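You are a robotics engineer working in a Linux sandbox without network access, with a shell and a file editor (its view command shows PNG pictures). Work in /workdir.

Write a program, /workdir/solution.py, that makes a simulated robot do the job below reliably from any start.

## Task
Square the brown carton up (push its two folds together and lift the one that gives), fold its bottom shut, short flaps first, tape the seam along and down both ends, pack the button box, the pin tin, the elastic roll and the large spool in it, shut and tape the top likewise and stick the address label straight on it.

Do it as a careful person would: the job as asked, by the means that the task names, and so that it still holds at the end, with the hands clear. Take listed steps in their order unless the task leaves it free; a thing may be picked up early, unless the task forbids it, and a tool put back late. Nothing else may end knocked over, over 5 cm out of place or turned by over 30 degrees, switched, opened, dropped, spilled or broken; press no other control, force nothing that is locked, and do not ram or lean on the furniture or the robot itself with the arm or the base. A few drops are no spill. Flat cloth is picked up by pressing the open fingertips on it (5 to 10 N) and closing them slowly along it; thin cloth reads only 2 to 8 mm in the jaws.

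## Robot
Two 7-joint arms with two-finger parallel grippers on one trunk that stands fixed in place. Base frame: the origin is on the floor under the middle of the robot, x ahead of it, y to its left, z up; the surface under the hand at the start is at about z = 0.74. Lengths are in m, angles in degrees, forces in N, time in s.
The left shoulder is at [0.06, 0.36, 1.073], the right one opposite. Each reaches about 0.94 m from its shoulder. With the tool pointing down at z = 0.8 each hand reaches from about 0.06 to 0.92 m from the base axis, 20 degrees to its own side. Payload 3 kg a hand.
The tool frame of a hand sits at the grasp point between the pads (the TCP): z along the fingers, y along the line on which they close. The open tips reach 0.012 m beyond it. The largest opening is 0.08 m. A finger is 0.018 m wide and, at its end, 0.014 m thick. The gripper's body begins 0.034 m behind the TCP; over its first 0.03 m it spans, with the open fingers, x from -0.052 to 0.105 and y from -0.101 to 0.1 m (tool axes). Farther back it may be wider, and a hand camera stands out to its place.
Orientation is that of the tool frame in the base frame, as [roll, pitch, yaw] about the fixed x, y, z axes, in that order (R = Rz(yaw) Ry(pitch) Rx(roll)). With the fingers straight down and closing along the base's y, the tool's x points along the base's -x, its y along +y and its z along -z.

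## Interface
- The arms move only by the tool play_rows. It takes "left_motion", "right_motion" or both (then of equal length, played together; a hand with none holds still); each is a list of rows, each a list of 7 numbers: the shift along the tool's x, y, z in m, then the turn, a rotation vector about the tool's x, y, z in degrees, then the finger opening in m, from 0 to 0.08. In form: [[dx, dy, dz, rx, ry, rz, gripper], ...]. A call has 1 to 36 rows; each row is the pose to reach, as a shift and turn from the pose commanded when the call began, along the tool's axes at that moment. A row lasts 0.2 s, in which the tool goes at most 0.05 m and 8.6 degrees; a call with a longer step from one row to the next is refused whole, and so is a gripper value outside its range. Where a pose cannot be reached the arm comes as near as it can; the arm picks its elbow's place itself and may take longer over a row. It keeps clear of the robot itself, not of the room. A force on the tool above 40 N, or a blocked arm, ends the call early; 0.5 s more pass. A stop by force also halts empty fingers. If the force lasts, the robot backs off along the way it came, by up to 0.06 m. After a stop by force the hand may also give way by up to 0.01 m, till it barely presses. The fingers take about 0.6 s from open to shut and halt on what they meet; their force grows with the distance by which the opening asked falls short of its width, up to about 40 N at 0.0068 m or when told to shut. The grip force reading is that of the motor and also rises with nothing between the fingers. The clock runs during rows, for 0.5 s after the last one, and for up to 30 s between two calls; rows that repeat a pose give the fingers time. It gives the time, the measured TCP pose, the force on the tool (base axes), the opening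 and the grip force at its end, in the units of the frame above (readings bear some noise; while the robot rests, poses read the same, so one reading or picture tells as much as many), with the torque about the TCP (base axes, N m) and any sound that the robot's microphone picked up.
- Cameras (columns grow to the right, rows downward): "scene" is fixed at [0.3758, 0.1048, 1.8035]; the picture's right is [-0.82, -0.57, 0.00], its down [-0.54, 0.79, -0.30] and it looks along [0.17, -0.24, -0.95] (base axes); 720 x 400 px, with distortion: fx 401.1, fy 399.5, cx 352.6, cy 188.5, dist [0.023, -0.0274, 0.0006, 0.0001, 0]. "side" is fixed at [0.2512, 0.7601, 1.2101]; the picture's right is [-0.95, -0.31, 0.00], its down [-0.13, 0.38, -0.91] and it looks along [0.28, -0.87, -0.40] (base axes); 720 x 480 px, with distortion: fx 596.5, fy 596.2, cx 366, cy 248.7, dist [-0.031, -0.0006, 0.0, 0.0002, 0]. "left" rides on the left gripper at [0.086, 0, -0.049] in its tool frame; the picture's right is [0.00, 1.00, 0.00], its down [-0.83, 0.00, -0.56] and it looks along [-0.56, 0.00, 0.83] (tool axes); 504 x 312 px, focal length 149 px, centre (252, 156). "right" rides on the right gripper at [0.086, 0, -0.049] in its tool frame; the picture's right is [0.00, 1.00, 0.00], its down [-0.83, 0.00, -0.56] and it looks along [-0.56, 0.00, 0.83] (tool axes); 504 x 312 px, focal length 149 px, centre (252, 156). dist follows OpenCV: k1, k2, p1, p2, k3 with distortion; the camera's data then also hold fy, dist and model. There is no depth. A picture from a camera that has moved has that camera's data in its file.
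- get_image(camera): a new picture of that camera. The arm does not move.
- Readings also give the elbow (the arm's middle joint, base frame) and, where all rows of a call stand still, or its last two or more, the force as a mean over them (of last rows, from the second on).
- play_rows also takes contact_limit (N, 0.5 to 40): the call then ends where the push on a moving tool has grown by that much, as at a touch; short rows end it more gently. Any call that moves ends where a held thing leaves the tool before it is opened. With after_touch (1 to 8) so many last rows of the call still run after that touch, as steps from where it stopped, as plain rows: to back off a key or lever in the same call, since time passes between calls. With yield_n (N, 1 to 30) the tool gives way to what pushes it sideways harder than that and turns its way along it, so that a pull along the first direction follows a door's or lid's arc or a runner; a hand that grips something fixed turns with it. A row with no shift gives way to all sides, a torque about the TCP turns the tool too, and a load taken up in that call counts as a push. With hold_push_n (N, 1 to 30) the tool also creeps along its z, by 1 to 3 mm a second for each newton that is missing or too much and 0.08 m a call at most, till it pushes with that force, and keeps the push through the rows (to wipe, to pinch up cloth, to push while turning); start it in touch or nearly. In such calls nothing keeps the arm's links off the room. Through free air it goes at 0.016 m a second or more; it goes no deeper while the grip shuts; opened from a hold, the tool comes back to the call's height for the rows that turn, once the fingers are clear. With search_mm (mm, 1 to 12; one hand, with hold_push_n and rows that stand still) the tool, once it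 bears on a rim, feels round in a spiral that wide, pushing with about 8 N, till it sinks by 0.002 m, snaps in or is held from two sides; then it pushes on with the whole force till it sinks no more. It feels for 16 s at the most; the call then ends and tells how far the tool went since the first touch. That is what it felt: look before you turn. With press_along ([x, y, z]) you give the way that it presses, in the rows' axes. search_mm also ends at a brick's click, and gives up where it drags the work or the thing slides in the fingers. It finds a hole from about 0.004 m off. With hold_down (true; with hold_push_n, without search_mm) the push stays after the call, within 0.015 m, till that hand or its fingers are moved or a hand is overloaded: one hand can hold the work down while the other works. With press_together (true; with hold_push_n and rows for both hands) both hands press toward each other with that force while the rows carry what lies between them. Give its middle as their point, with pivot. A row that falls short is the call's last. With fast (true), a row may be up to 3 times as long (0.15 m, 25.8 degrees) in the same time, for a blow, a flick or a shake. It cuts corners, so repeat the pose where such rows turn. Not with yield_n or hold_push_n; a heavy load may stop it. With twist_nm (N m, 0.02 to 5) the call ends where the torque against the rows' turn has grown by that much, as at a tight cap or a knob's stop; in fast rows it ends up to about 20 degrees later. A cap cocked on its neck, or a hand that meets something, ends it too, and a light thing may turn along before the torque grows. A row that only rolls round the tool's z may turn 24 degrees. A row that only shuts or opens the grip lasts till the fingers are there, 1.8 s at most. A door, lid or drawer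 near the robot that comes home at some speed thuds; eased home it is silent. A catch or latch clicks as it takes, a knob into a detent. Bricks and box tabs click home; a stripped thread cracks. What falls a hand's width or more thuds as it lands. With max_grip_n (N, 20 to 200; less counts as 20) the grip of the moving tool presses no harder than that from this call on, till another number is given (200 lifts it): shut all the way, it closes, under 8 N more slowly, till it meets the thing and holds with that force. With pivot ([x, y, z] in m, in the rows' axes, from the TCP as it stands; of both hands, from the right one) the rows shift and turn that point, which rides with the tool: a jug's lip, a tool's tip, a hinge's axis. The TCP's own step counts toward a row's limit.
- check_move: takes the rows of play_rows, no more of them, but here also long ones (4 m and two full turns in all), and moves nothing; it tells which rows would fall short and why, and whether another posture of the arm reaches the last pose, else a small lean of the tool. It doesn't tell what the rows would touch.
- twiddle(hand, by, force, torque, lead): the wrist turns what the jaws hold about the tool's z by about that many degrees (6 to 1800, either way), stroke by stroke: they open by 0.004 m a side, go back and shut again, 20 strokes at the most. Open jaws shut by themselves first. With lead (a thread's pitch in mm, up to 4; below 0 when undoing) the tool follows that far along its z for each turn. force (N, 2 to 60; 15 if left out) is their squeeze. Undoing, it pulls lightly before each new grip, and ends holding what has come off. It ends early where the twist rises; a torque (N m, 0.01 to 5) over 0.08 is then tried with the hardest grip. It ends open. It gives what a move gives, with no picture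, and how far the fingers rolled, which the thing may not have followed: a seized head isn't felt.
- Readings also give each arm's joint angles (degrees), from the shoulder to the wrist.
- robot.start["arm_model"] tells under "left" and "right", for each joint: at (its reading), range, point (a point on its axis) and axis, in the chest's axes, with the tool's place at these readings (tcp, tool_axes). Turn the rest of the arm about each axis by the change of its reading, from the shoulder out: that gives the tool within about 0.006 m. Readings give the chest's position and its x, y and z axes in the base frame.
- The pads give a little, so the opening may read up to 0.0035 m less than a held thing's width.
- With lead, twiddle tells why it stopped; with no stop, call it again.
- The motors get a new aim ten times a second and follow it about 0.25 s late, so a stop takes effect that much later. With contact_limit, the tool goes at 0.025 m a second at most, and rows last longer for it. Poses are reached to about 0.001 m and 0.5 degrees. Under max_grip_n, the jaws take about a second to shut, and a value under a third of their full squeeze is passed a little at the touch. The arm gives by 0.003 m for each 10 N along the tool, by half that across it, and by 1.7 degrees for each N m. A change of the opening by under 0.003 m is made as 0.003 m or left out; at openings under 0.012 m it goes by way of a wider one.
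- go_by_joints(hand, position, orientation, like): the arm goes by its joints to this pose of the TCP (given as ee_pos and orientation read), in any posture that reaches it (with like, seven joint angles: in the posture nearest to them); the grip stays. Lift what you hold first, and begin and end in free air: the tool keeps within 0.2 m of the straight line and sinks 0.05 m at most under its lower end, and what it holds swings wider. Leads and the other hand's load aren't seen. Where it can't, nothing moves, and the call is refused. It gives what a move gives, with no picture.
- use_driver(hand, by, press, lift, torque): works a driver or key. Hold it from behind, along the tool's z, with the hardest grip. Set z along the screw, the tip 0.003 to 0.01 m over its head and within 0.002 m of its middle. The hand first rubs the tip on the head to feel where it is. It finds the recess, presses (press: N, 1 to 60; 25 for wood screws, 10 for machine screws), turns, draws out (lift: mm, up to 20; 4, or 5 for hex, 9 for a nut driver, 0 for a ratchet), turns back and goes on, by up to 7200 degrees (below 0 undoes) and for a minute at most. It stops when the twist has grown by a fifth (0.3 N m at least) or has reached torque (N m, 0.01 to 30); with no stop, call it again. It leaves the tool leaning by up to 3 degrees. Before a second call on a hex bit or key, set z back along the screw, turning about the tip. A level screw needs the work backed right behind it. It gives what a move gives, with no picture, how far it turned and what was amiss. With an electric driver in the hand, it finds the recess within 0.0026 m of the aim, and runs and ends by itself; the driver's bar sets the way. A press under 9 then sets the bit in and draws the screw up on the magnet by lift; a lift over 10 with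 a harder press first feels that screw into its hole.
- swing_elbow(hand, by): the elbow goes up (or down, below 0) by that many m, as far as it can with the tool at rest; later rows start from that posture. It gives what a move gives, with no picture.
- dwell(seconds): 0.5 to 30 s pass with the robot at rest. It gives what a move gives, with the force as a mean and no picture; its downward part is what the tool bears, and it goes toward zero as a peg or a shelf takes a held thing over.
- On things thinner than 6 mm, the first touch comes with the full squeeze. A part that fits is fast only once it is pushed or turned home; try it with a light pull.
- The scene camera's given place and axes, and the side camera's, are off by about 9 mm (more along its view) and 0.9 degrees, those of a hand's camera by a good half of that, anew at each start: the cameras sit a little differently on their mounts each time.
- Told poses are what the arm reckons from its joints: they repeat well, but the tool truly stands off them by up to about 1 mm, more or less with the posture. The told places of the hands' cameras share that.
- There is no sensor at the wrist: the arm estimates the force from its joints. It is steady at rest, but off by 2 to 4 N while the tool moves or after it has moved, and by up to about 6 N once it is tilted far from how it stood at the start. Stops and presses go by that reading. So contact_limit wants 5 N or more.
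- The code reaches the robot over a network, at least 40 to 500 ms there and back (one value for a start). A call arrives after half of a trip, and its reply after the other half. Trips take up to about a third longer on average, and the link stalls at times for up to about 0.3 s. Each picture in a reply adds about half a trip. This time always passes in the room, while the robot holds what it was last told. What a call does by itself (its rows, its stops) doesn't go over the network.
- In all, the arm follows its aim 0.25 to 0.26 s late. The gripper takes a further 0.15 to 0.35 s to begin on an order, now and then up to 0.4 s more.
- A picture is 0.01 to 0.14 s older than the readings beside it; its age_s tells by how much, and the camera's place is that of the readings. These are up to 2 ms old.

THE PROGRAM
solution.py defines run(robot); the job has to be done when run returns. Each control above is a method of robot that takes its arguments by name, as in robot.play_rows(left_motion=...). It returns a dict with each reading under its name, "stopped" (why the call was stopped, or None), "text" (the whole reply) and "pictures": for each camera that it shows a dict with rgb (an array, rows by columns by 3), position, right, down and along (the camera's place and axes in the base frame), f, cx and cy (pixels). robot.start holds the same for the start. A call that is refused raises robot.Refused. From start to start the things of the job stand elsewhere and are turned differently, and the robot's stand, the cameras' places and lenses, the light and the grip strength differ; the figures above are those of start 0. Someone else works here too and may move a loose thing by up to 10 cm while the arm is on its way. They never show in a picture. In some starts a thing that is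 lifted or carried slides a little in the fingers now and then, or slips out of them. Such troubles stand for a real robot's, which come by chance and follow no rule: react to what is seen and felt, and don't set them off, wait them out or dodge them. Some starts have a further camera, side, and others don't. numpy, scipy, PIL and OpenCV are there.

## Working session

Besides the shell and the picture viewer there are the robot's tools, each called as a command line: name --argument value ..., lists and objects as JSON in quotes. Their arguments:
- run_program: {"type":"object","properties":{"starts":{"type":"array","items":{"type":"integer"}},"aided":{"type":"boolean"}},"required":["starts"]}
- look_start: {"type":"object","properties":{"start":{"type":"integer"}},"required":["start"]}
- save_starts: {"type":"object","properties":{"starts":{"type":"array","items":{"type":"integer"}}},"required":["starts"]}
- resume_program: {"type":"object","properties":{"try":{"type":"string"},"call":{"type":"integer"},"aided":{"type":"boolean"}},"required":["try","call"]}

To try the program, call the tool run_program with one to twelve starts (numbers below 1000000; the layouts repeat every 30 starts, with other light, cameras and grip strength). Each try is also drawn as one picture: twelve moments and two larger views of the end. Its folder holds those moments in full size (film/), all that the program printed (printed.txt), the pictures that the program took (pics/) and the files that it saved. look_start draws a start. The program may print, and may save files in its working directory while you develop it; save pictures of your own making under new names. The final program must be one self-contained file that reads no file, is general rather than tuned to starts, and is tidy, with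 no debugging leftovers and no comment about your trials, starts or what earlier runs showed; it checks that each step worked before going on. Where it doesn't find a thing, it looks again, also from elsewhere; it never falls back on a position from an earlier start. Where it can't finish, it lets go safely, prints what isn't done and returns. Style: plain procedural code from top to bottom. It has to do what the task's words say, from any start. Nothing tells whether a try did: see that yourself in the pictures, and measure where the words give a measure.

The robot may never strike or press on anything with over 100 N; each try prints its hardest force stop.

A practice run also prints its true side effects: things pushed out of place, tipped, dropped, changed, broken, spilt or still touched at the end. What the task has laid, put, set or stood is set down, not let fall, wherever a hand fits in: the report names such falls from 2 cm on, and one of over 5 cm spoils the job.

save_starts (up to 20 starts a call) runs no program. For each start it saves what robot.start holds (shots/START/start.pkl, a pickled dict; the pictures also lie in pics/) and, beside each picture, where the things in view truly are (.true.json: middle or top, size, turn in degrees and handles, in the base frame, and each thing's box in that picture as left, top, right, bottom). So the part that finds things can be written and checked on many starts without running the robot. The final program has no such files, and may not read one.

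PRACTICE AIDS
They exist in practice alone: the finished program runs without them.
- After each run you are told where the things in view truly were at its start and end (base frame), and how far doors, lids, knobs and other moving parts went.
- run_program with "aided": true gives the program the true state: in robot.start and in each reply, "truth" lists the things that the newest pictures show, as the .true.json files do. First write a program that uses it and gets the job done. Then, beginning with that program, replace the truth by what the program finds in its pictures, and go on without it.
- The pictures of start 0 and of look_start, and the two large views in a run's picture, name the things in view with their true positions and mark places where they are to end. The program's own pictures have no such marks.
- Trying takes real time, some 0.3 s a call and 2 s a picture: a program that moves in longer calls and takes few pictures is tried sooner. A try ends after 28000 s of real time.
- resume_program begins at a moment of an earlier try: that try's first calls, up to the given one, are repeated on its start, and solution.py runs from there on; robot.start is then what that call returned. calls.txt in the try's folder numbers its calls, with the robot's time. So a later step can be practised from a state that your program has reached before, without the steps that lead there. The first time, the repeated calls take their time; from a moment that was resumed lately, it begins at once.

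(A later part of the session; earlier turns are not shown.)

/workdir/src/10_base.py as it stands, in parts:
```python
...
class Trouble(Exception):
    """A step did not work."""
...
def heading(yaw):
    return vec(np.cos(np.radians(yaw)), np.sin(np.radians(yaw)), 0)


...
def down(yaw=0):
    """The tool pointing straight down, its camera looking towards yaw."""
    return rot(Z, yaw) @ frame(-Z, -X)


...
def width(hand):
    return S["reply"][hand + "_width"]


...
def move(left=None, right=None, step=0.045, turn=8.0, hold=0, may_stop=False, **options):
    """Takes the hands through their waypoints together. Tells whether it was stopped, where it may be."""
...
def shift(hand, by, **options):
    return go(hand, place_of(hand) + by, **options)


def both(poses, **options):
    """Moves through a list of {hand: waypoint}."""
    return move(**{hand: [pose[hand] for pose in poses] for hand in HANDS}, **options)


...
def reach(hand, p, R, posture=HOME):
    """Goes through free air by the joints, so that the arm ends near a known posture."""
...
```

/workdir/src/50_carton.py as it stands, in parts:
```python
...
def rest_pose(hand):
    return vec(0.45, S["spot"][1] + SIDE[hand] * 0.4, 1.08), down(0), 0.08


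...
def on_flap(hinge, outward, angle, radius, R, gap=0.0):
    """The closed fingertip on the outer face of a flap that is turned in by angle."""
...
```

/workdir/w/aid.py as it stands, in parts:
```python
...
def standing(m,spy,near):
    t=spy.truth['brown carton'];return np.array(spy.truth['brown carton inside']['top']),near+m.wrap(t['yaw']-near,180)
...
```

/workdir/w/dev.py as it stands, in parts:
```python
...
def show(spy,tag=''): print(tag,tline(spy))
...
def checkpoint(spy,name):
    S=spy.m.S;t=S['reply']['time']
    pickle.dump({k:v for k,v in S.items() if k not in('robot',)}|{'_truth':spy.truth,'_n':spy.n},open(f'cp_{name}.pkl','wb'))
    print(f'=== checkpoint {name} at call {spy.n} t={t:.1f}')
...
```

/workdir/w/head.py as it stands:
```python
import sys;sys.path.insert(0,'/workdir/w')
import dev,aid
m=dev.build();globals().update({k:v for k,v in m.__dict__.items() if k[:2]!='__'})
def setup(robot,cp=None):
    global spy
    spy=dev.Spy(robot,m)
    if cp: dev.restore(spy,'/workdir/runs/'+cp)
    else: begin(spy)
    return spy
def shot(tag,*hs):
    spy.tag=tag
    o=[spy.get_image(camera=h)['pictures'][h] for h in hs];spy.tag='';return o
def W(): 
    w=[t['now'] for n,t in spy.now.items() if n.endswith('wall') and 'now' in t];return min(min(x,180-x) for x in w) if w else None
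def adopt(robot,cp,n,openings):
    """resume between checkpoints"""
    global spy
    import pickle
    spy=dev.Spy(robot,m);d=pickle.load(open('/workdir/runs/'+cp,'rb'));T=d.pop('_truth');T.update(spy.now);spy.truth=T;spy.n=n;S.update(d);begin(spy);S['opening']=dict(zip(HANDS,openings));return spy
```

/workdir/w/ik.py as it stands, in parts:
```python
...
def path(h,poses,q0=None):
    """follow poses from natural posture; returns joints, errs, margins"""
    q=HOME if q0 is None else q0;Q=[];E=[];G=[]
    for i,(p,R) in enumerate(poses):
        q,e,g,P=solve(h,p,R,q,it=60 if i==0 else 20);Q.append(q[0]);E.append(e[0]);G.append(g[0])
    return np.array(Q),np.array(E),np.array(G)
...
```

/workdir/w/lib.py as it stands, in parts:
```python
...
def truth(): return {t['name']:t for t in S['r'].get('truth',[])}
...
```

View /workdir/runs/060_start0/film.png

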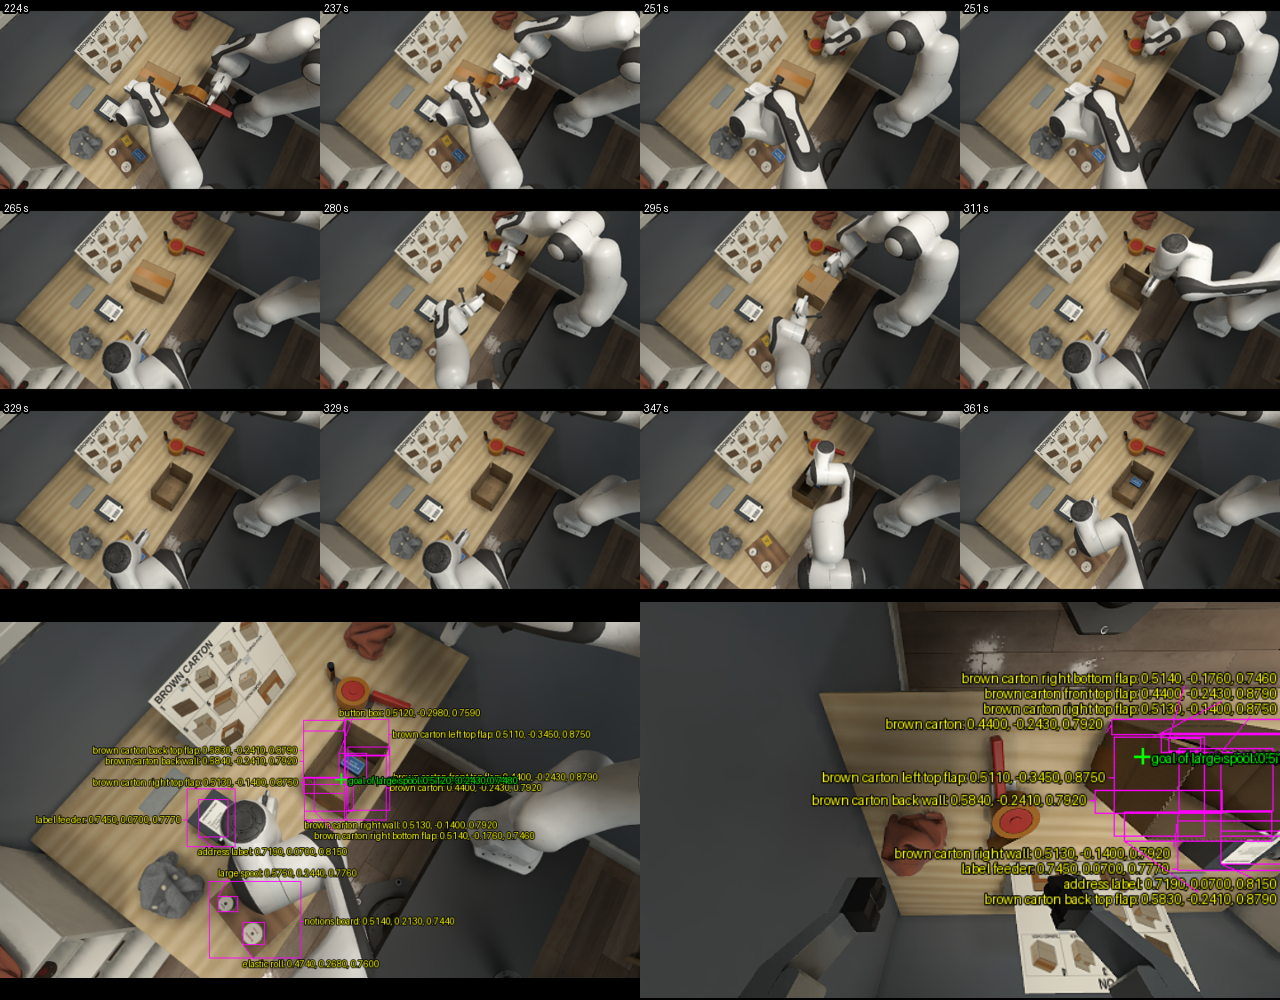

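```bash
cd /workdir && cat runs/036_start0/solution.py; cut -c1-170 runs/036_start0/printed.txt | head -50
```

```text
import sys;sys.path.insert(0,'/workdir/w')
from lib import *
def run(robot):
    init(robot)
    c=V(0.589,-0.166,0.908)
    print(meas('left'),meas('right'))
    move(left=(c+V(0,0.2,0.14),None,0.0),right=(c+V(0,-0.2,0.14),None,0.0))
    RL=down(-90);RR=down(90)
    move(left=(c+V(0,0.085,0.13),RL,0.0),right=(c+V(0,-0.085,0.13),RR,0.0))
    move(left=(c+V(0,0.085,0.052),RL,0.0),right=(c+V(0,-0.085,0.052),RR,0.0));show()
    for d in (0.095,0.105,0.115,0.13,0.145):
        move(left=(c+V(0,d,0.052),RL,0.0),right=(c+V(0,-d,0.052),RR,0.0),v=0.005,hold=2);show()
        if abs(force('left')[1])>20: break
    pic('side','s1')
    move(left=(c+V(0,0.085,0.052),RL,0.0),right=(c+V(0,-0.085,0.052),RR,0.0),v=0.01);show()
restored state of t= 121.4 now 121.4
(array([ 0.5942, -0.0121,  1.012 ]), array([[-1.    , -0.0028, -0.0047],
       [ 0.0017,  0.6521, -0.7581],
       [ 0.0052, -0.7581, -0.6521]])) (array([ 0.5837, -0.319 ,  1.012 ]), array([[-1.    , -0.0075,  0.0021],
       [-0.0035,  0.6704,  0.742 ],
       [-0.007 ,  0.742 , -0.6704]]))
t=122.5 L p=[0.5902 0.036  1.0461] err=3.0mm/1.4 F=[ 0.4 -2.2  2.1] w=0.0 j=[  9   9  14 119  62  50 -19]
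t=122.5 R p=[ 0.5881 -0.3669  1.0484] err=1.3mm/0.3 F=[ 2.1 -0.3  3.3] w=0.0 j=[ -2   6 -14 120  48  78 -37]
t=125.7 L p=[ 0.5901 -0.0788  1.0391] err=2.7mm/1.3 F=[-0.1  0.6  1.6] w=0.0 j=[ 29  27  13  87  -5  66 -48]
t=125.7 R p=[ 0.5878 -0.2517  1.0384] err=1.4mm/0.2 F=[-1.4 -0.4  0.3] w=0.0 j=[ 12   0  -1 123   0  56 -78]
t=126.7 L p=[ 0.5883 -0.0811  0.9615] err=1.7mm/1.4 F=[-1.1  0.3  2.6] w=0.0 j=[ 29  31  12  92  -6  57 -47]
t=126.7 R p=[ 0.5885 -0.252   0.9603] err=1.2mm/0.3 F=[-0.2  0.   0.8] w=0.0 j=[ 12   7  -1 128   0  45 -78]
TRUTH  C [0.518, -0.158, 0.861] yaw -91.0 tilt 90 Bb=0 Bf=1 Bl=1 Br=-0 Tl=2 Tr=-0 Wb=95 Wl=85 Wr=85
t=128.1 L p=[ 0.5886 -0.0712  0.9613] err=1.4mm/1.4 F=[-0.6 -2.9  1.9] w=0.0 j=[ 28  30  12  94  -6  56 -48]
t=128.1 R p=[ 0.5883 -0.2613  0.9606] err=1.0mm/0.3 F=[ 1.1  2.7 -0.8] w=0.0 j=[ 12   6  -1 128   0  45 -79]
TRUTH  C [0.517, -0.163, 0.861] yaw -91.0 tilt 90 Bb=0 Bf=1 Bl=-5 Br=-5 Tl=2 Tr=-0 Wb=92 Wl=88 Wr=88
t=129.6 L p=[ 0.5882 -0.0628  0.9616] err=2.5mm/1.6 F=[-1.2 -6.3  3.3] w=0.0 j=[ 28  29  12  96  -6  56 -49]
t=129.6 R p=[ 0.5883 -0.2696  0.9607] err=1.7mm/0.3 F=[-0.6  5.9  2.1] w=0.0 j=[ 11   6  -1 128   0  45 -80]
TRUTH  C [0.517, -0.163, 0.861] yaw -91.0 tilt 90 Bb=0 Bf=1 Bl=-16 Br=-16 Tl=2 Tr=-0 Wb=92 Wl=88 Wr=88
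t=131.0 L p=[ 0.5885 -0.0524  0.9621] err=2.6mm/1.5 F=[-0.2 -4.1  3.6] w=0.0 j=[ 27  28  12  97  -5  55 -49]
t=131.0 R p=[ 0.5883 -0.2801  0.9612] err=1.7mm/0.2 F=[1.2 4.3 2.8] w=0.0 j=[ 10   6  -2 129   0  45 -82]
TRUTH  C [0.517, -0.163, 0.861] yaw -91.0 tilt 90 Bb=0 Bf=1 Bl=-28 Br=-29 Tl=2 Tr=-0 Wb=92 Wl=88 Wr=88
t=132.6 L p=[ 0.5887 -0.0367  0.9617] err=1.9mm/1.5 F=[-0.5 -3.3  4. ] w=0.0 j=[ 26  26  12 100  -5  54 -51]
t=132.6 R p=[ 0.5881 -0.2957  0.9608] err=1.2mm/0.3 F=[-0.6  2.6  2.5] w=0.0 j=[  9   6  -2 129   0  45 -83]
TRUTH  C [0.517, -0.163, 0.861] yaw -91.0 tilt 90 Bb=0 Bf=1 Bl=-43 Br=-43 Tl=2 Tr=-0 Wb=92 Wl=88 Wr=88
t=134.2 L p=[ 0.5887 -0.0215  0.9603] err=0.7mm/1.5 F=[ 0.4 -4.9  2.4] w=0.0 j=[ 25  25  12 102  -5  53 -52]
t=134.2 R p=[ 0.5879 -0.3111  0.9599] err=1.1mm/0.3 F=[0.5 4.2 1.2] w=0.0 j=[  8   5  -3 130   0  45 -85]
TRUTH  C [0.517, -0.167, 0.861] yaw -91.0 tilt 90 Bb=0 Bf=1 Bl=-55 Br=-53 Tl=2 Tr=-0 Wb=91 Wl=89 Wr=89
t=136.3 L p=[ 0.5884 -0.0814  0.9612] err=1.4mm/1.3 F=[1.  0.2 1.4] w=0.0 j=[ 29  31  13  92  -6  57 -47]
t=136.3 R p=[ 0.5876 -0.2519  0.9608] err=1.8mm/0.3 F=[ 0.3 -0.5  0.4] w=0.0 j=[ 12   7   0 128   0  45 -78]
TRUTH  C [0.517, -0.167, 0.861] yaw -91.0 tilt 90 Bb=0 Bf=1 Bl=-26 Br=-25 Tl=2 Tr=-0 Wb=91 Wl=89 Wr=89
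```

```bash
cd /workdir && cat > src/70_pack.py <<'E'
# ---------------------------------------------------------------- packing

BOARD_TOP = TABLE + 0.008
RIM = TABLE + 0.105              # the hinges of the upright carton's long flaps


def beside_long_flaps(middle, yaw):
    """For each hand its long flap's hinge, the way outwards and an orientation that leans that way."""
    for hand in HANDS:
        outward = SIDE[hand] * heading(yaw + 90)
        R = rot(heading(yaw), -SIDE[hand] * 15) @ down(yaw - SIDE[hand] * 90)
        yield hand, at(middle, RIM) + outward * HALF_SHORT, outward, R


def spread_long_flaps(middle, yaw):
    """Bends both long flaps far out and down, so that they stay level and a hand can come down to the rim."""
    def pose(angle, gap=0.0, rise=0.0):
        return {hand: on_flap(hinge + rise * Z, -outward, angle, 0.052, R, gap)
                for hand, hinge, outward, R in beside_long_flaps(middle, yaw)}

    both([pose(0, -0.05, 0.12), pose(0, 0.012, 0.04)])
    both([pose(0, 0.012)], step=0.015)
    both([pose(a) for a in np.linspace(0, 143, 24)], step=0.008, hold=12)
    both([pose(a) for a in np.linspace(143, 70, 10)] + [pose(70, 0.02, 0.1)], step=0.02)


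def raise_long_flaps(middle, yaw):
    """Stands the level long flaps up again, pushing on their edges from both sides."""
    def pose(angle, gap=-0.002, rise=0.0):
        s, c = np.sin(np.radians(angle)), np.cos(np.radians(angle))
        return {hand: (hinge + outward * (gap - FLAP * s) + Z * (FLAP * c + rise) - R @ vec(-0.009, 0, -0.003), R, 0.0)
                for hand, hinge, outward, R in beside_long_flaps(middle, yaw)}

    both([pose(-82, 0.02, 0.1), pose(-82, 0.012)], step=0.03)
    both([pose(a) for a in np.linspace(-82, 18, 21)], step=0.006, hold=5)
    both([pose(-20), pose(-30, 0.015), pose(-30, 0.02, 0.1)], step=0.02)


def pack(hand, middle, yaw, size, height, goal, goal_yaw, carton):
    """Takes a thing from above, the fingers closing across the heading yaw, and lets it into the carton."""
    R = down(yaw)
    grip = BOARD_TOP + height + 0.001
    move(**{hand: [(at(middle, 0.98), R, 0.08), (at(middle, grip + 0.05), R, min(size + 0.024, 0.08))]})
    go(hand, at(middle, grip), step=0.012, hold=1)
    go(hand, opening=0.0, hold=6, max_grip_n=20)
    if abs(width(hand) - size) > 0.007:
        raise Trouble("missed")
    shift(hand, 0.02 * Z, step=0.006)
    entry = carton + 0.03 * heading(goal_yaw)
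    R = down(goal_yaw)
    move(**{hand: [(at(middle, 0.985), down(yaw)), (at((middle + entry) / 2, 0.985), down((yaw + goal_yaw) / 2)),
                   (at(entry, 0.985), R), (at(entry, 0.85), R), (at(goal, 0.828), R)]}, step=0.025)
    shift(hand, -0.022 * Z, step=0.002, contact_limit=7, may_stop=True)
    go(hand, opening=size + 0.008, hold=4)
    move(**{hand: [(at(entry, 0.86), R), (at(entry, 0.985), R)]}, step=0.025)
E
cat > solution.py <<'E'
import sys;sys.path.insert(0,'/workdir/w')
from head import *
def run(robot):
    spy=setup(robot,'060_start0/cp_flip3.pkl')
    reach('left',*rest_pose('left')[:2]);reach('right',*rest_pose('right')[:2])
    c,yaw=aid.standing(m,spy,0);print(c,yaw)
    spread_long_flaps(c,yaw);dev.show(spy);dev.checkpoint(spy,'spread')
    reach('right',*rest_pose('right')[:2]);go('left',at(c,1.05)-0.08*X,down(0),0.08);shot('spread','left')
    c,yaw=aid.standing(m,spy,0);print(c,yaw);u=heading(yaw);v=heading(yaw+90)
    T=spy.truth
    for n,py,size,h,off,gy in(('button box',None,0.048,0.024,0.042*u-0.025*v,0),('pin tin',None,0.044,0.02,0.042*u+0.025*v,0),('elastic roll',-190,0.054,0.024,-0.042*u-0.02*v,-180),('large spool',-190,0.04,0.056,-0.014*u+0.029*v,-180)):
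        t=T[n];c,yaw=aid.standing(m,spy,0)
        pack('left',np.array(t['centre']),t['yaw'] if py is None else py,size,h,c+off,yaw+gy,c)
        print(n,spy.truth[n]['centre'],spy.truth[n]['tilt']);dev.checkpoint(spy,n.split()[1])
    go('left',None,down(-90));go('left',at(c,1.05)-0.08*X,down(0),0.08);shot('packed','left')
    c,yaw=aid.standing(m,spy,0);raise_long_flaps(c,yaw);dev.show(spy);dev.checkpoint(spy,'raised')
E
```

```text
(no output)
```

resume_program --try "060_start0" --call 114 --aided true

```text
start 0: the program crashed; ended at 373 s after 23 calls; force stops 0; side effects: button box was let fall 4 cm into its place; picture: runs/061_start0/film.png
truly, at the start (base frame, m): brown carton middle [0.58, -0.15, 0.742], turned -90.0 degrees; button box middle [0.453, 0.183, 0.76], turned -11.0 degrees; brown carton inside top [0.535, -0.15, 0.813], turned -90.0 degrees; pin tin middle [0.554, 0.158, 0.758], turned -19.0 degrees; elastic roll middle [0.474, 0.268, 0.76], turned -14.0 degrees; large spool middle [0.575, 0.244, 0.776], turned -14.0 degrees; address label middle [0.719, 0.07, 0.815], turned -90.0 degrees; notions board middle [0.514, 0.213, 0.744], turned -14.0 degrees; grey cardigan middle [0.745, 0.309, 0.768], its own corners (two of the hem, then the upper outer ends) [[0.753, 0.383, 0.743], [0.815, 0.23, 0.743], [0.744, 0.255, 0.745], [0.688, 0.311, 0.742]], the middle of its top edge [0.802, 0.337, 0.742], 16% lying open; brown carton back top flap middle [0.666, -0.29, 0.751], turned to 0.0 degrees (shut 90.0, open 0.0); brown carton back wall middle [0.58, -0.29, 0.751], turned to 178.0 degrees (shut 90.0, open 0.0); brown carton back bottom flap middle [0.494, -0.29, 0.751], turned to 0.0 degrees (shut 90.0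, open 0.0); label feeder middle [0.745, 0.07, 0.777], turned -90.0 degrees; brown carton front top flap middle [0.666, -0.15, 0.742], turned to 0.0 degrees (shut 90.0, open 0.0); brown carton left top flap middle [0.662, -0.12, 0.748], turned to 0.0 degrees (shut 90.0, open 0.0); brown carton left wall middle [0.58, -0.12, 0.748], turned to 2.0 degrees (shut 90.0, open 0.0)
truly, at the end (base frame, m): brown carton middle [0.509, -0.163, 0.792], turned -2.0 degrees; button box middle [0.549, -0.254, 0.759], turned -1.0 degrees; brown carton inside top [0.507, -0.235, 0.748], turned -2.0 degrees; pin tin middle [0.541, 0.048, 0.77], turned 112.0 degrees; elastic roll middle [0.474, 0.268, 0.76], turned -14.0 degrees; large spool middle [0.575, 0.244, 0.776], turned -14.0 degrees; address label middle [0.719, 0.07, 0.815], turned -90.0 degrees; brown carton front top flap middle [0.51, -0.128, 0.849], turned to -79.7 degrees (shut 90.0, open 0.0); brown carton right top flap middle [0.611, -0.238, 0.875], turned to -0.0 degrees (shut 90.0, open 0.0); label feeder middle [0.745, 0.07, 0.777], turned -90.0 degrees; brown carton left top flap middle [0.407, -0.232, 0.875], turned to 0.1 degrees (shut 90.0, open 0.0); notions board middle [0.514, 0.213, 0.744], turned -14.0 degrees; brown carton right wall middle [0.611, -0.238, 0.792], turned to 88.7 degrees (shut 90.0, open 0.0); brown carton front bottom flap middle [0.508, -0.199, 0.742], turned to 90.2 degrees (shut 90.0, open 0.0); brown carton left wall middle [0.407, -0.232, 0.792], turned to 88.7 degrees (shut 90.0, open 0.0); brown carton right bottom flap middle [0.575, -0.238, 0.746], turned to 89.9 degrees (shut 90.0, open 0.0)
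truly, parts that move: brown carton back top flap turns from 90 (shut) to 0 (open) degrees: 0 at the start, -136.2 to 0.7 on the way, -77.9 at the end; brown carton back wall turns from 90 (shut) to 0 (open) degrees: 178 at the start, 91.3 to 178 on the way, 91.3 at the end; brown carton back bottom flap turns from 90 (shut) to 0 (open) degrees: 0 at the start, 0 to 90.1 on the way, 90 at the end; brown carton front top flap turns from 90 (shut) to 0 (open) degrees: 0 at the start, -140.2 to 0.9 on the way, -79.7 at the end; brown carton left top flap turns from 90 (shut) to 0 (open) degrees: 0 at the start, 0 to 0.1 on the way, 0.1 at the end; brown carton left wall turns from 90 (shut) to 0 (open) degrees: 2 at the start, 2 to 88.7 on the way, 88.7 at the end; brown carton right wall turns from 90 (shut) to 0 (open) degrees: 88.7 at the start, 88.7 to 88.7 on the way, 88.7 at the end; brown carton right bottom flap turns from 90 (shut) to 0 (open) degrees: 90 at the start, 89.9 to 90 on the way, 89.9 at the end
[ 0.509 -0.23   0.748] -1.0
 C[0.509,-0.156,0.792] -1/90 Bb=90 Bf=90 Br=90 Tb=-78 Tf=-80 Wb=91 Wl=89 Wr=89
=== checkpoint spread at call 121 t=328.5
[ 0.507 -0.228  0.748] -1.0
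button box [0.549, -0.254, 0.759] 0
=== checkpoint box at call 132 t=358.9
Traceback (most recent call last):
  File "solution.py", line 13, in run
    pack('left',np.array(t['centre']),t['yaw'] if py is None else py,size,h,c+off,yaw+gy,c)
    ~~~~^^^^^^^^^^^^^^^^^^^^^^^^^^^^^^^^^^^^^^^^^^^^^^^^^^^^^^^^^^^^^^^^^^^^^^^^^^^^^^^^^^^
  File "main", line 525, in pack
  File "main", line 157, in move
m.Trouble: stopped in row 14 (left hand): the held thing left the tool; the commanded pose is now the measured one
```

```bash
cd /workdir && cut -c1-290 runs/061_start0/log.txt | sed 's/B[bflr]=9[01]//g; s/W[blr]=[0-9]*//g; s/ j\[[-0-9 ]*\] e[0-9.]*//g; s/  */ /g' | head -60
```

```text
#115 t=307 reach:187 L[0.45 0.17 1.081] F[-1 -2 1] w29.6 C[0.51,-0.158,0.792] -1/90 
#116 t=310 reach:187 R[ 0.45 -0.63 1.08] F[-1 -1 0] w29.9 C[0.51,-0.158,0.792] -1/90 
#117 t=314 spread_long_flaps:495 L[ 0.511 -0.176 0.949] F[0 0 2] w0.0 R[ 0.508 -0.283 0.948] F[-1 0 0] w0.0 C[0.51,-0.158,0.792] -1/90 
#118 t=315 spread_long_flaps:496 L[ 0.511 -0.177 0.908] F[0 0 3] w0.0 R[ 0.508 -0.283 0.908] F[-1 -1 2] w0.0 C[0.51,-0.158,0.792] -1/90 
#119 t=323 spread_long_flaps:497 L[ 0.513 -0.116 0.822] F[-1 3 7] w0.0 R[ 0.507 -0.344 0.821] F[ 0 -2 6] w0.0 C[0.51,-0.156,0.792] -1/90 Tb=-136 Tf=-140 
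#120 t=324 spread_long_flaps:497 L[ 0.513 -0.116 0.822] F[-1 3 6] w0.0 R[ 0.507 -0.344 0.821] F[ 0 -2 6] w0.0 C[0.51,-0.156,0.792] -1/90 Tb=-136 Tf=-140 
#121 t=328 spread_long_flaps:498 L[ 0.511 -0.115 0.999] F[-2 0 3] w0.0 R[ 0.507 -0.345 0.999] F[0 1 0] w0.0 C[0.509,-0.156,0.792] -1/90 Tb=-78 Tf=-80 
#122 t=331 reach:187 R[ 0.45 -0.63 1.08] F[-1 -1 0] w0.0 C[0.509,-0.156,0.792] -1/90 Tb=-78 Tf=-80 
#123 t=334 run:8 L[ 0.43 -0.229 1.049] F[-1 0 2] w79.6 C[0.509,-0.156,0.792] -1/90 Tb=-78 Tf=-80 
#125 t=338 pack:517 L[0.452 0.184 0.823] F[-1 1 2] w71.7 C[0.509,-0.156,0.792] -1/90 Tb=-78 Tf=-80 
#126 t=340 pack:518 L[0.453 0.183 0.772] F[0 0 3] w71.7 C[0.509,-0.156,0.792] -1/90 Tb=-78 Tf=-80 
#127 t=343 pack:519 L[0.453 0.183 0.772] F[0 0 3] w46.6 C[0.509,-0.156,0.792] -1/90 Tb=-78 Tf=-80 
#128 t=344 pack:522 L[0.452 0.183 0.793] F[0 0 2] w46.6 C[0.509,-0.156,0.792] -1/90 Tb=-78 Tf=-80 
#129 t=352 pack:525 L[ 0.549 -0.253 0.828] F[-1 0 2] w46.6 C[0.509,-0.156,0.792] -1/90 Tb=-78 Tf=-80 
#130 t=355 pack:527 L[ 0.55 -0.254 0.81 ] F[-1 0 3] w46.6 !! stopped in row 11 (left hand): the force on the tool changed by as much as was asked; the commanded pose now lies on the row's line, as far along as the tool got C[0.51,-0.159,0.793] -2/90 
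#131 t=357 pack:528 L[ 0.55 -0.253 0.811] F[0 1 4] w56.4 C[0.509,-0.164,0.792] -2/90 Tb=-89 Tf=-80 
#132 t=359 pack:529 L[ 0.537 -0.229 0.985] F[-1 0 2] w56.4 C[0.509,-0.163,0.792] -2/90 Tb=-78 Tf=-80 
#133 t=362 pack:517 L[0.552 0.158 0.821] F[-1 0 1] w69.4 C[0.509,-0.163,0.792] -2/90 Tb=-78 Tf=-80 
#134 t=364 pack:518 L[0.552 0.159 0.771] F[0 0 3] w69.4 C[0.509,-0.163,0.792] -2/90 Tb=-78 Tf=-80 
#135 t=368 pack:519 L[0.552 0.158 0.771] F[ 0 -1 3] w43.5 C[0.509,-0.163,0.792] -2/90 Tb=-78 Tf=-80 
#136 t=369 pack:522 L[0.552 0.158 0.791] F[-1 0 0] w43.5 C[0.509,-0.163,0.792] -2/90 Tb=-78 Tf=-80 
#137 t=372 pack:525 L[0.547 0.013 0.986] F[-1 0 1] w29.9 !! heard: thud | stopped in row 14 (left hand): the held thing left the tool; the commanded pose is now the measured one C[0.509,-0.163,0.792] -2/90 Tf=-80 
```

```bash
cd /workdir; ls; ls src w; wc -l src/*.py; cat src/10_base.py
```

```text
pics
runs
shots
solution.py
src
start0
w
src:
10_base.py
50_carton.py
60_tape.py
70_pack.py

w:
__pycache__
a.png
aid.py
dev.py
head.py
ik.py
layouts.py
lib.py
mont.py
scene0.png
scene1.png
states
  204 src/10_base.py
  174 src/50_carton.py
   90 src/60_tape.py
   55 src/70_pack.py
  523 total
"""Set up a flat carton, tape its bottom, pack four notions in it, tape its top and label it."""
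import cv2
import numpy as np
from scipy.optimize import least_squares
from scipy.spatial.transform import Rotation

X, Y, Z = np.eye(3)
HANDS = ("left", "right")
SIDE = {"left": 1, "right": -1}

TABLE = 0.74
TIP = 0.012                      # the fingertips reach this far beyond the TCP
HALF_LONG, HALF_SHORT = 0.102, 0.072   # from the carton's middle to the mid-planes of its walls
WALL, FLAP, CARD = 0.101, 0.07, 0.0035
HOME = (0, 5, 0, 125, 0, 50, 0)          # joint angles with the elbow up and the tool down

# The robot, its last reply, the poses and openings last commanded, and what has been found so far.
S = {}


class Trouble(Exception):
    """A step did not work."""


# ---------------------------------------------------------------- geometry

def vec(*values):
    return np.array(values, float)


def unit(v):
    return np.asarray(v, float) / np.linalg.norm(v)


def rot(axis, degrees):
    return Rotation.from_rotvec(unit(axis) * np.radians(degrees)).as_matrix()


def heading(yaw):
    return vec(np.cos(np.radians(yaw)), np.sin(np.radians(yaw)), 0)


def wrap(angle, period=360):
    return (angle + period / 2) % period - period / 2


def at(p, z):
    return vec(p[0], p[1], z)


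def frame(z, x):
    z = unit(z)
    x = unit(x - z * (x @ z))
    return np.c_[x, np.cross(z, x), z]


def aim(yaw, slope):
    """The tool pointing towards yaw, slope degrees below the horizon, its camera on top."""
    return rot(Z, yaw) @ rot(Y, slope) @ frame(X, Z)


def down(yaw=0):
    """The tool pointing straight down, its camera looking towards yaw."""
    return rot(Z, yaw) @ frame(-Z, -X)


def angle_between(A, B):
    return np.degrees(Rotation.from_matrix(A.T @ B).magnitude())


def blend(a, b, share):
    turn = Rotation.from_matrix(a[1].T @ b[1]).as_rotvec()
    return a[0] + (b[0] - a[0]) * share, a[1] @ Rotation.from_rotvec(turn * share).as_matrix()


def fingertips(R, opening):
    """The outer corners of the two fingertips, from the TCP."""
    return np.array([[x, y * (opening / 2 + 0.014), TIP] for x in (0.009, -0.009) for y in (1, -1)]) @ R.T


def lowest_point(R, opening):
    corners = fingertips(R, opening)
    return corners[corners[:, 2] < corners[:, 2].min() + 1e-4].mean(0)


# ---------------------------------------------------------------- moving

def measured(hand):
    reply = S["reply"]
    return (np.array(reply[hand + "_ee_pos"]),
            Rotation.from_euler("xyz", reply[hand + "_orientation"], degrees=True).as_matrix())


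def force(hand):
    return np.array(S["reply"][hand + "_force"])


def width(hand):
    return S["reply"][hand + "_width"]


def place_of(hand):
    return S["pose"][hand][0]


def turn_of(hand):
    return S["pose"][hand][1]


def take_reply(reply):
    S["reply"] = reply
    S["heard"] += " ".join(line for line in reply["text"].split("\n") if line.startswith("heard"))


def plan_rows(paths, step, turn):
    """Cuts the hands' lists of waypoints (position, orientation[, opening]) into rows of equal number."""
    now = {hand: S["pose"][hand] for hand in paths}
    opening = dict(S["opening"])
    rows = {hand: [] for hand in paths}
    for i in range(max(len(path) for path in paths.values())):
        goal, count = {}, 1
        for hand, path in paths.items():
            p, R, *grip = path[min(i, len(path) - 1)]
            goal[hand] = (now[hand][0] if p is None else p, now[hand][1] if R is None else R)
            opening[hand] = grip[0] if grip else opening[hand]
            count = max(count, np.linalg.norm(goal[hand][0] - now[hand][0]) / step,
                        angle_between(goal[hand][1], now[hand][1]) / turn)
        count = int(np.ceil(count - 1e-6))
        for hand in paths:
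            rows[hand] += [blend(now[hand], goal[hand], k / count) + (opening[hand],) for k in range(1, count + 1)]
        now = goal
    return rows


def move(left=None, right=None, step=0.045, turn=8.0, hold=0, may_stop=False, **options):
    """Takes the hands through their waypoints together. Tells whether it was stopped, where it may be."""
    paths = {hand: path if isinstance(path, list) else [path]
             for hand, path in zip(HANDS, (left, right)) if path is not None}
    rows = {hand: r + r[-1:] * hold for hand, r in plan_rows(paths, step, turn).items()}
    total, first = len(next(iter(rows.values()))), 0
    while first < total:
        end = first + 1
        while end < min(total, first + 36) and all(angle_between(turn_of(h), rows[h][end][1]) < 170 for h in rows):
            end += 1
        motions = {}
        for hand in rows:
            p0, R0 = S["pose"][hand]
            motions[hand + "_motion"] = [
                np.r_[R0.T @ (p - p0), np.degrees(Rotation.from_matrix(R0.T @ R).as_rotvec()), grip].tolist()
                for p, R, grip in rows[hand][first:end]]
        take_reply(S["robot"].play_rows(**motions, **options))
        stopped = S["reply"]["stopped"]
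        for hand in rows:
            p, R, S["opening"][hand] = rows[hand][end - 1]
            S["pose"][hand] = measured(hand) if stopped else (p, R)
        if stopped and not may_stop:
            raise Trouble(stopped)
        if stopped:
            return True
        first = end
    return False


def go(hand, p=None, R=None, opening=None, **options):
    return move(**{hand: (p, R) if opening is None else (p, R, opening)}, **options)


def shift(hand, by, **options):
    return go(hand, place_of(hand) + by, **options)


def both(poses, **options):
    """Moves through a list of {hand: waypoint}."""
    return move(**{hand: [pose[hand] for pose in poses] for hand in HANDS}, **options)


def touch(hand, by, limit=6, step=0.003):
    """Moves until something is felt."""
    if not shift(hand, by, step=step, contact_limit=limit, may_stop=True):
        raise Trouble(f"the {hand} hand felt nothing where it should have")


def reach(hand, p, R, posture=HOME):
    """Goes through free air by the joints, so that the arm ends near a known posture."""
    orientation = Rotation.from_matrix(R).as_euler("xyz", degrees=True)
    try:
        take_reply(S["robot"].go_by_joints(hand=hand, position=p.tolist(), orientation=orientation.tolist(),
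                                           like=list(posture)))
    except S["robot"].Refused:
        go(hand, p, R)
    else:
        S["pose"][hand] = measured(hand)
        if S["reply"]["stopped"]:
            raise Trouble(S["reply"]["stopped"])


def wait(seconds):
    take_reply(S["robot"].dwell(seconds=seconds))


def begin(robot):
    S.update(robot=robot, reply=robot.start, heard="")
    S["pose"] = {hand: measured(hand) for hand in HANDS}
    S["opening"] = {hand: 0.08 for hand in HANDS}
```

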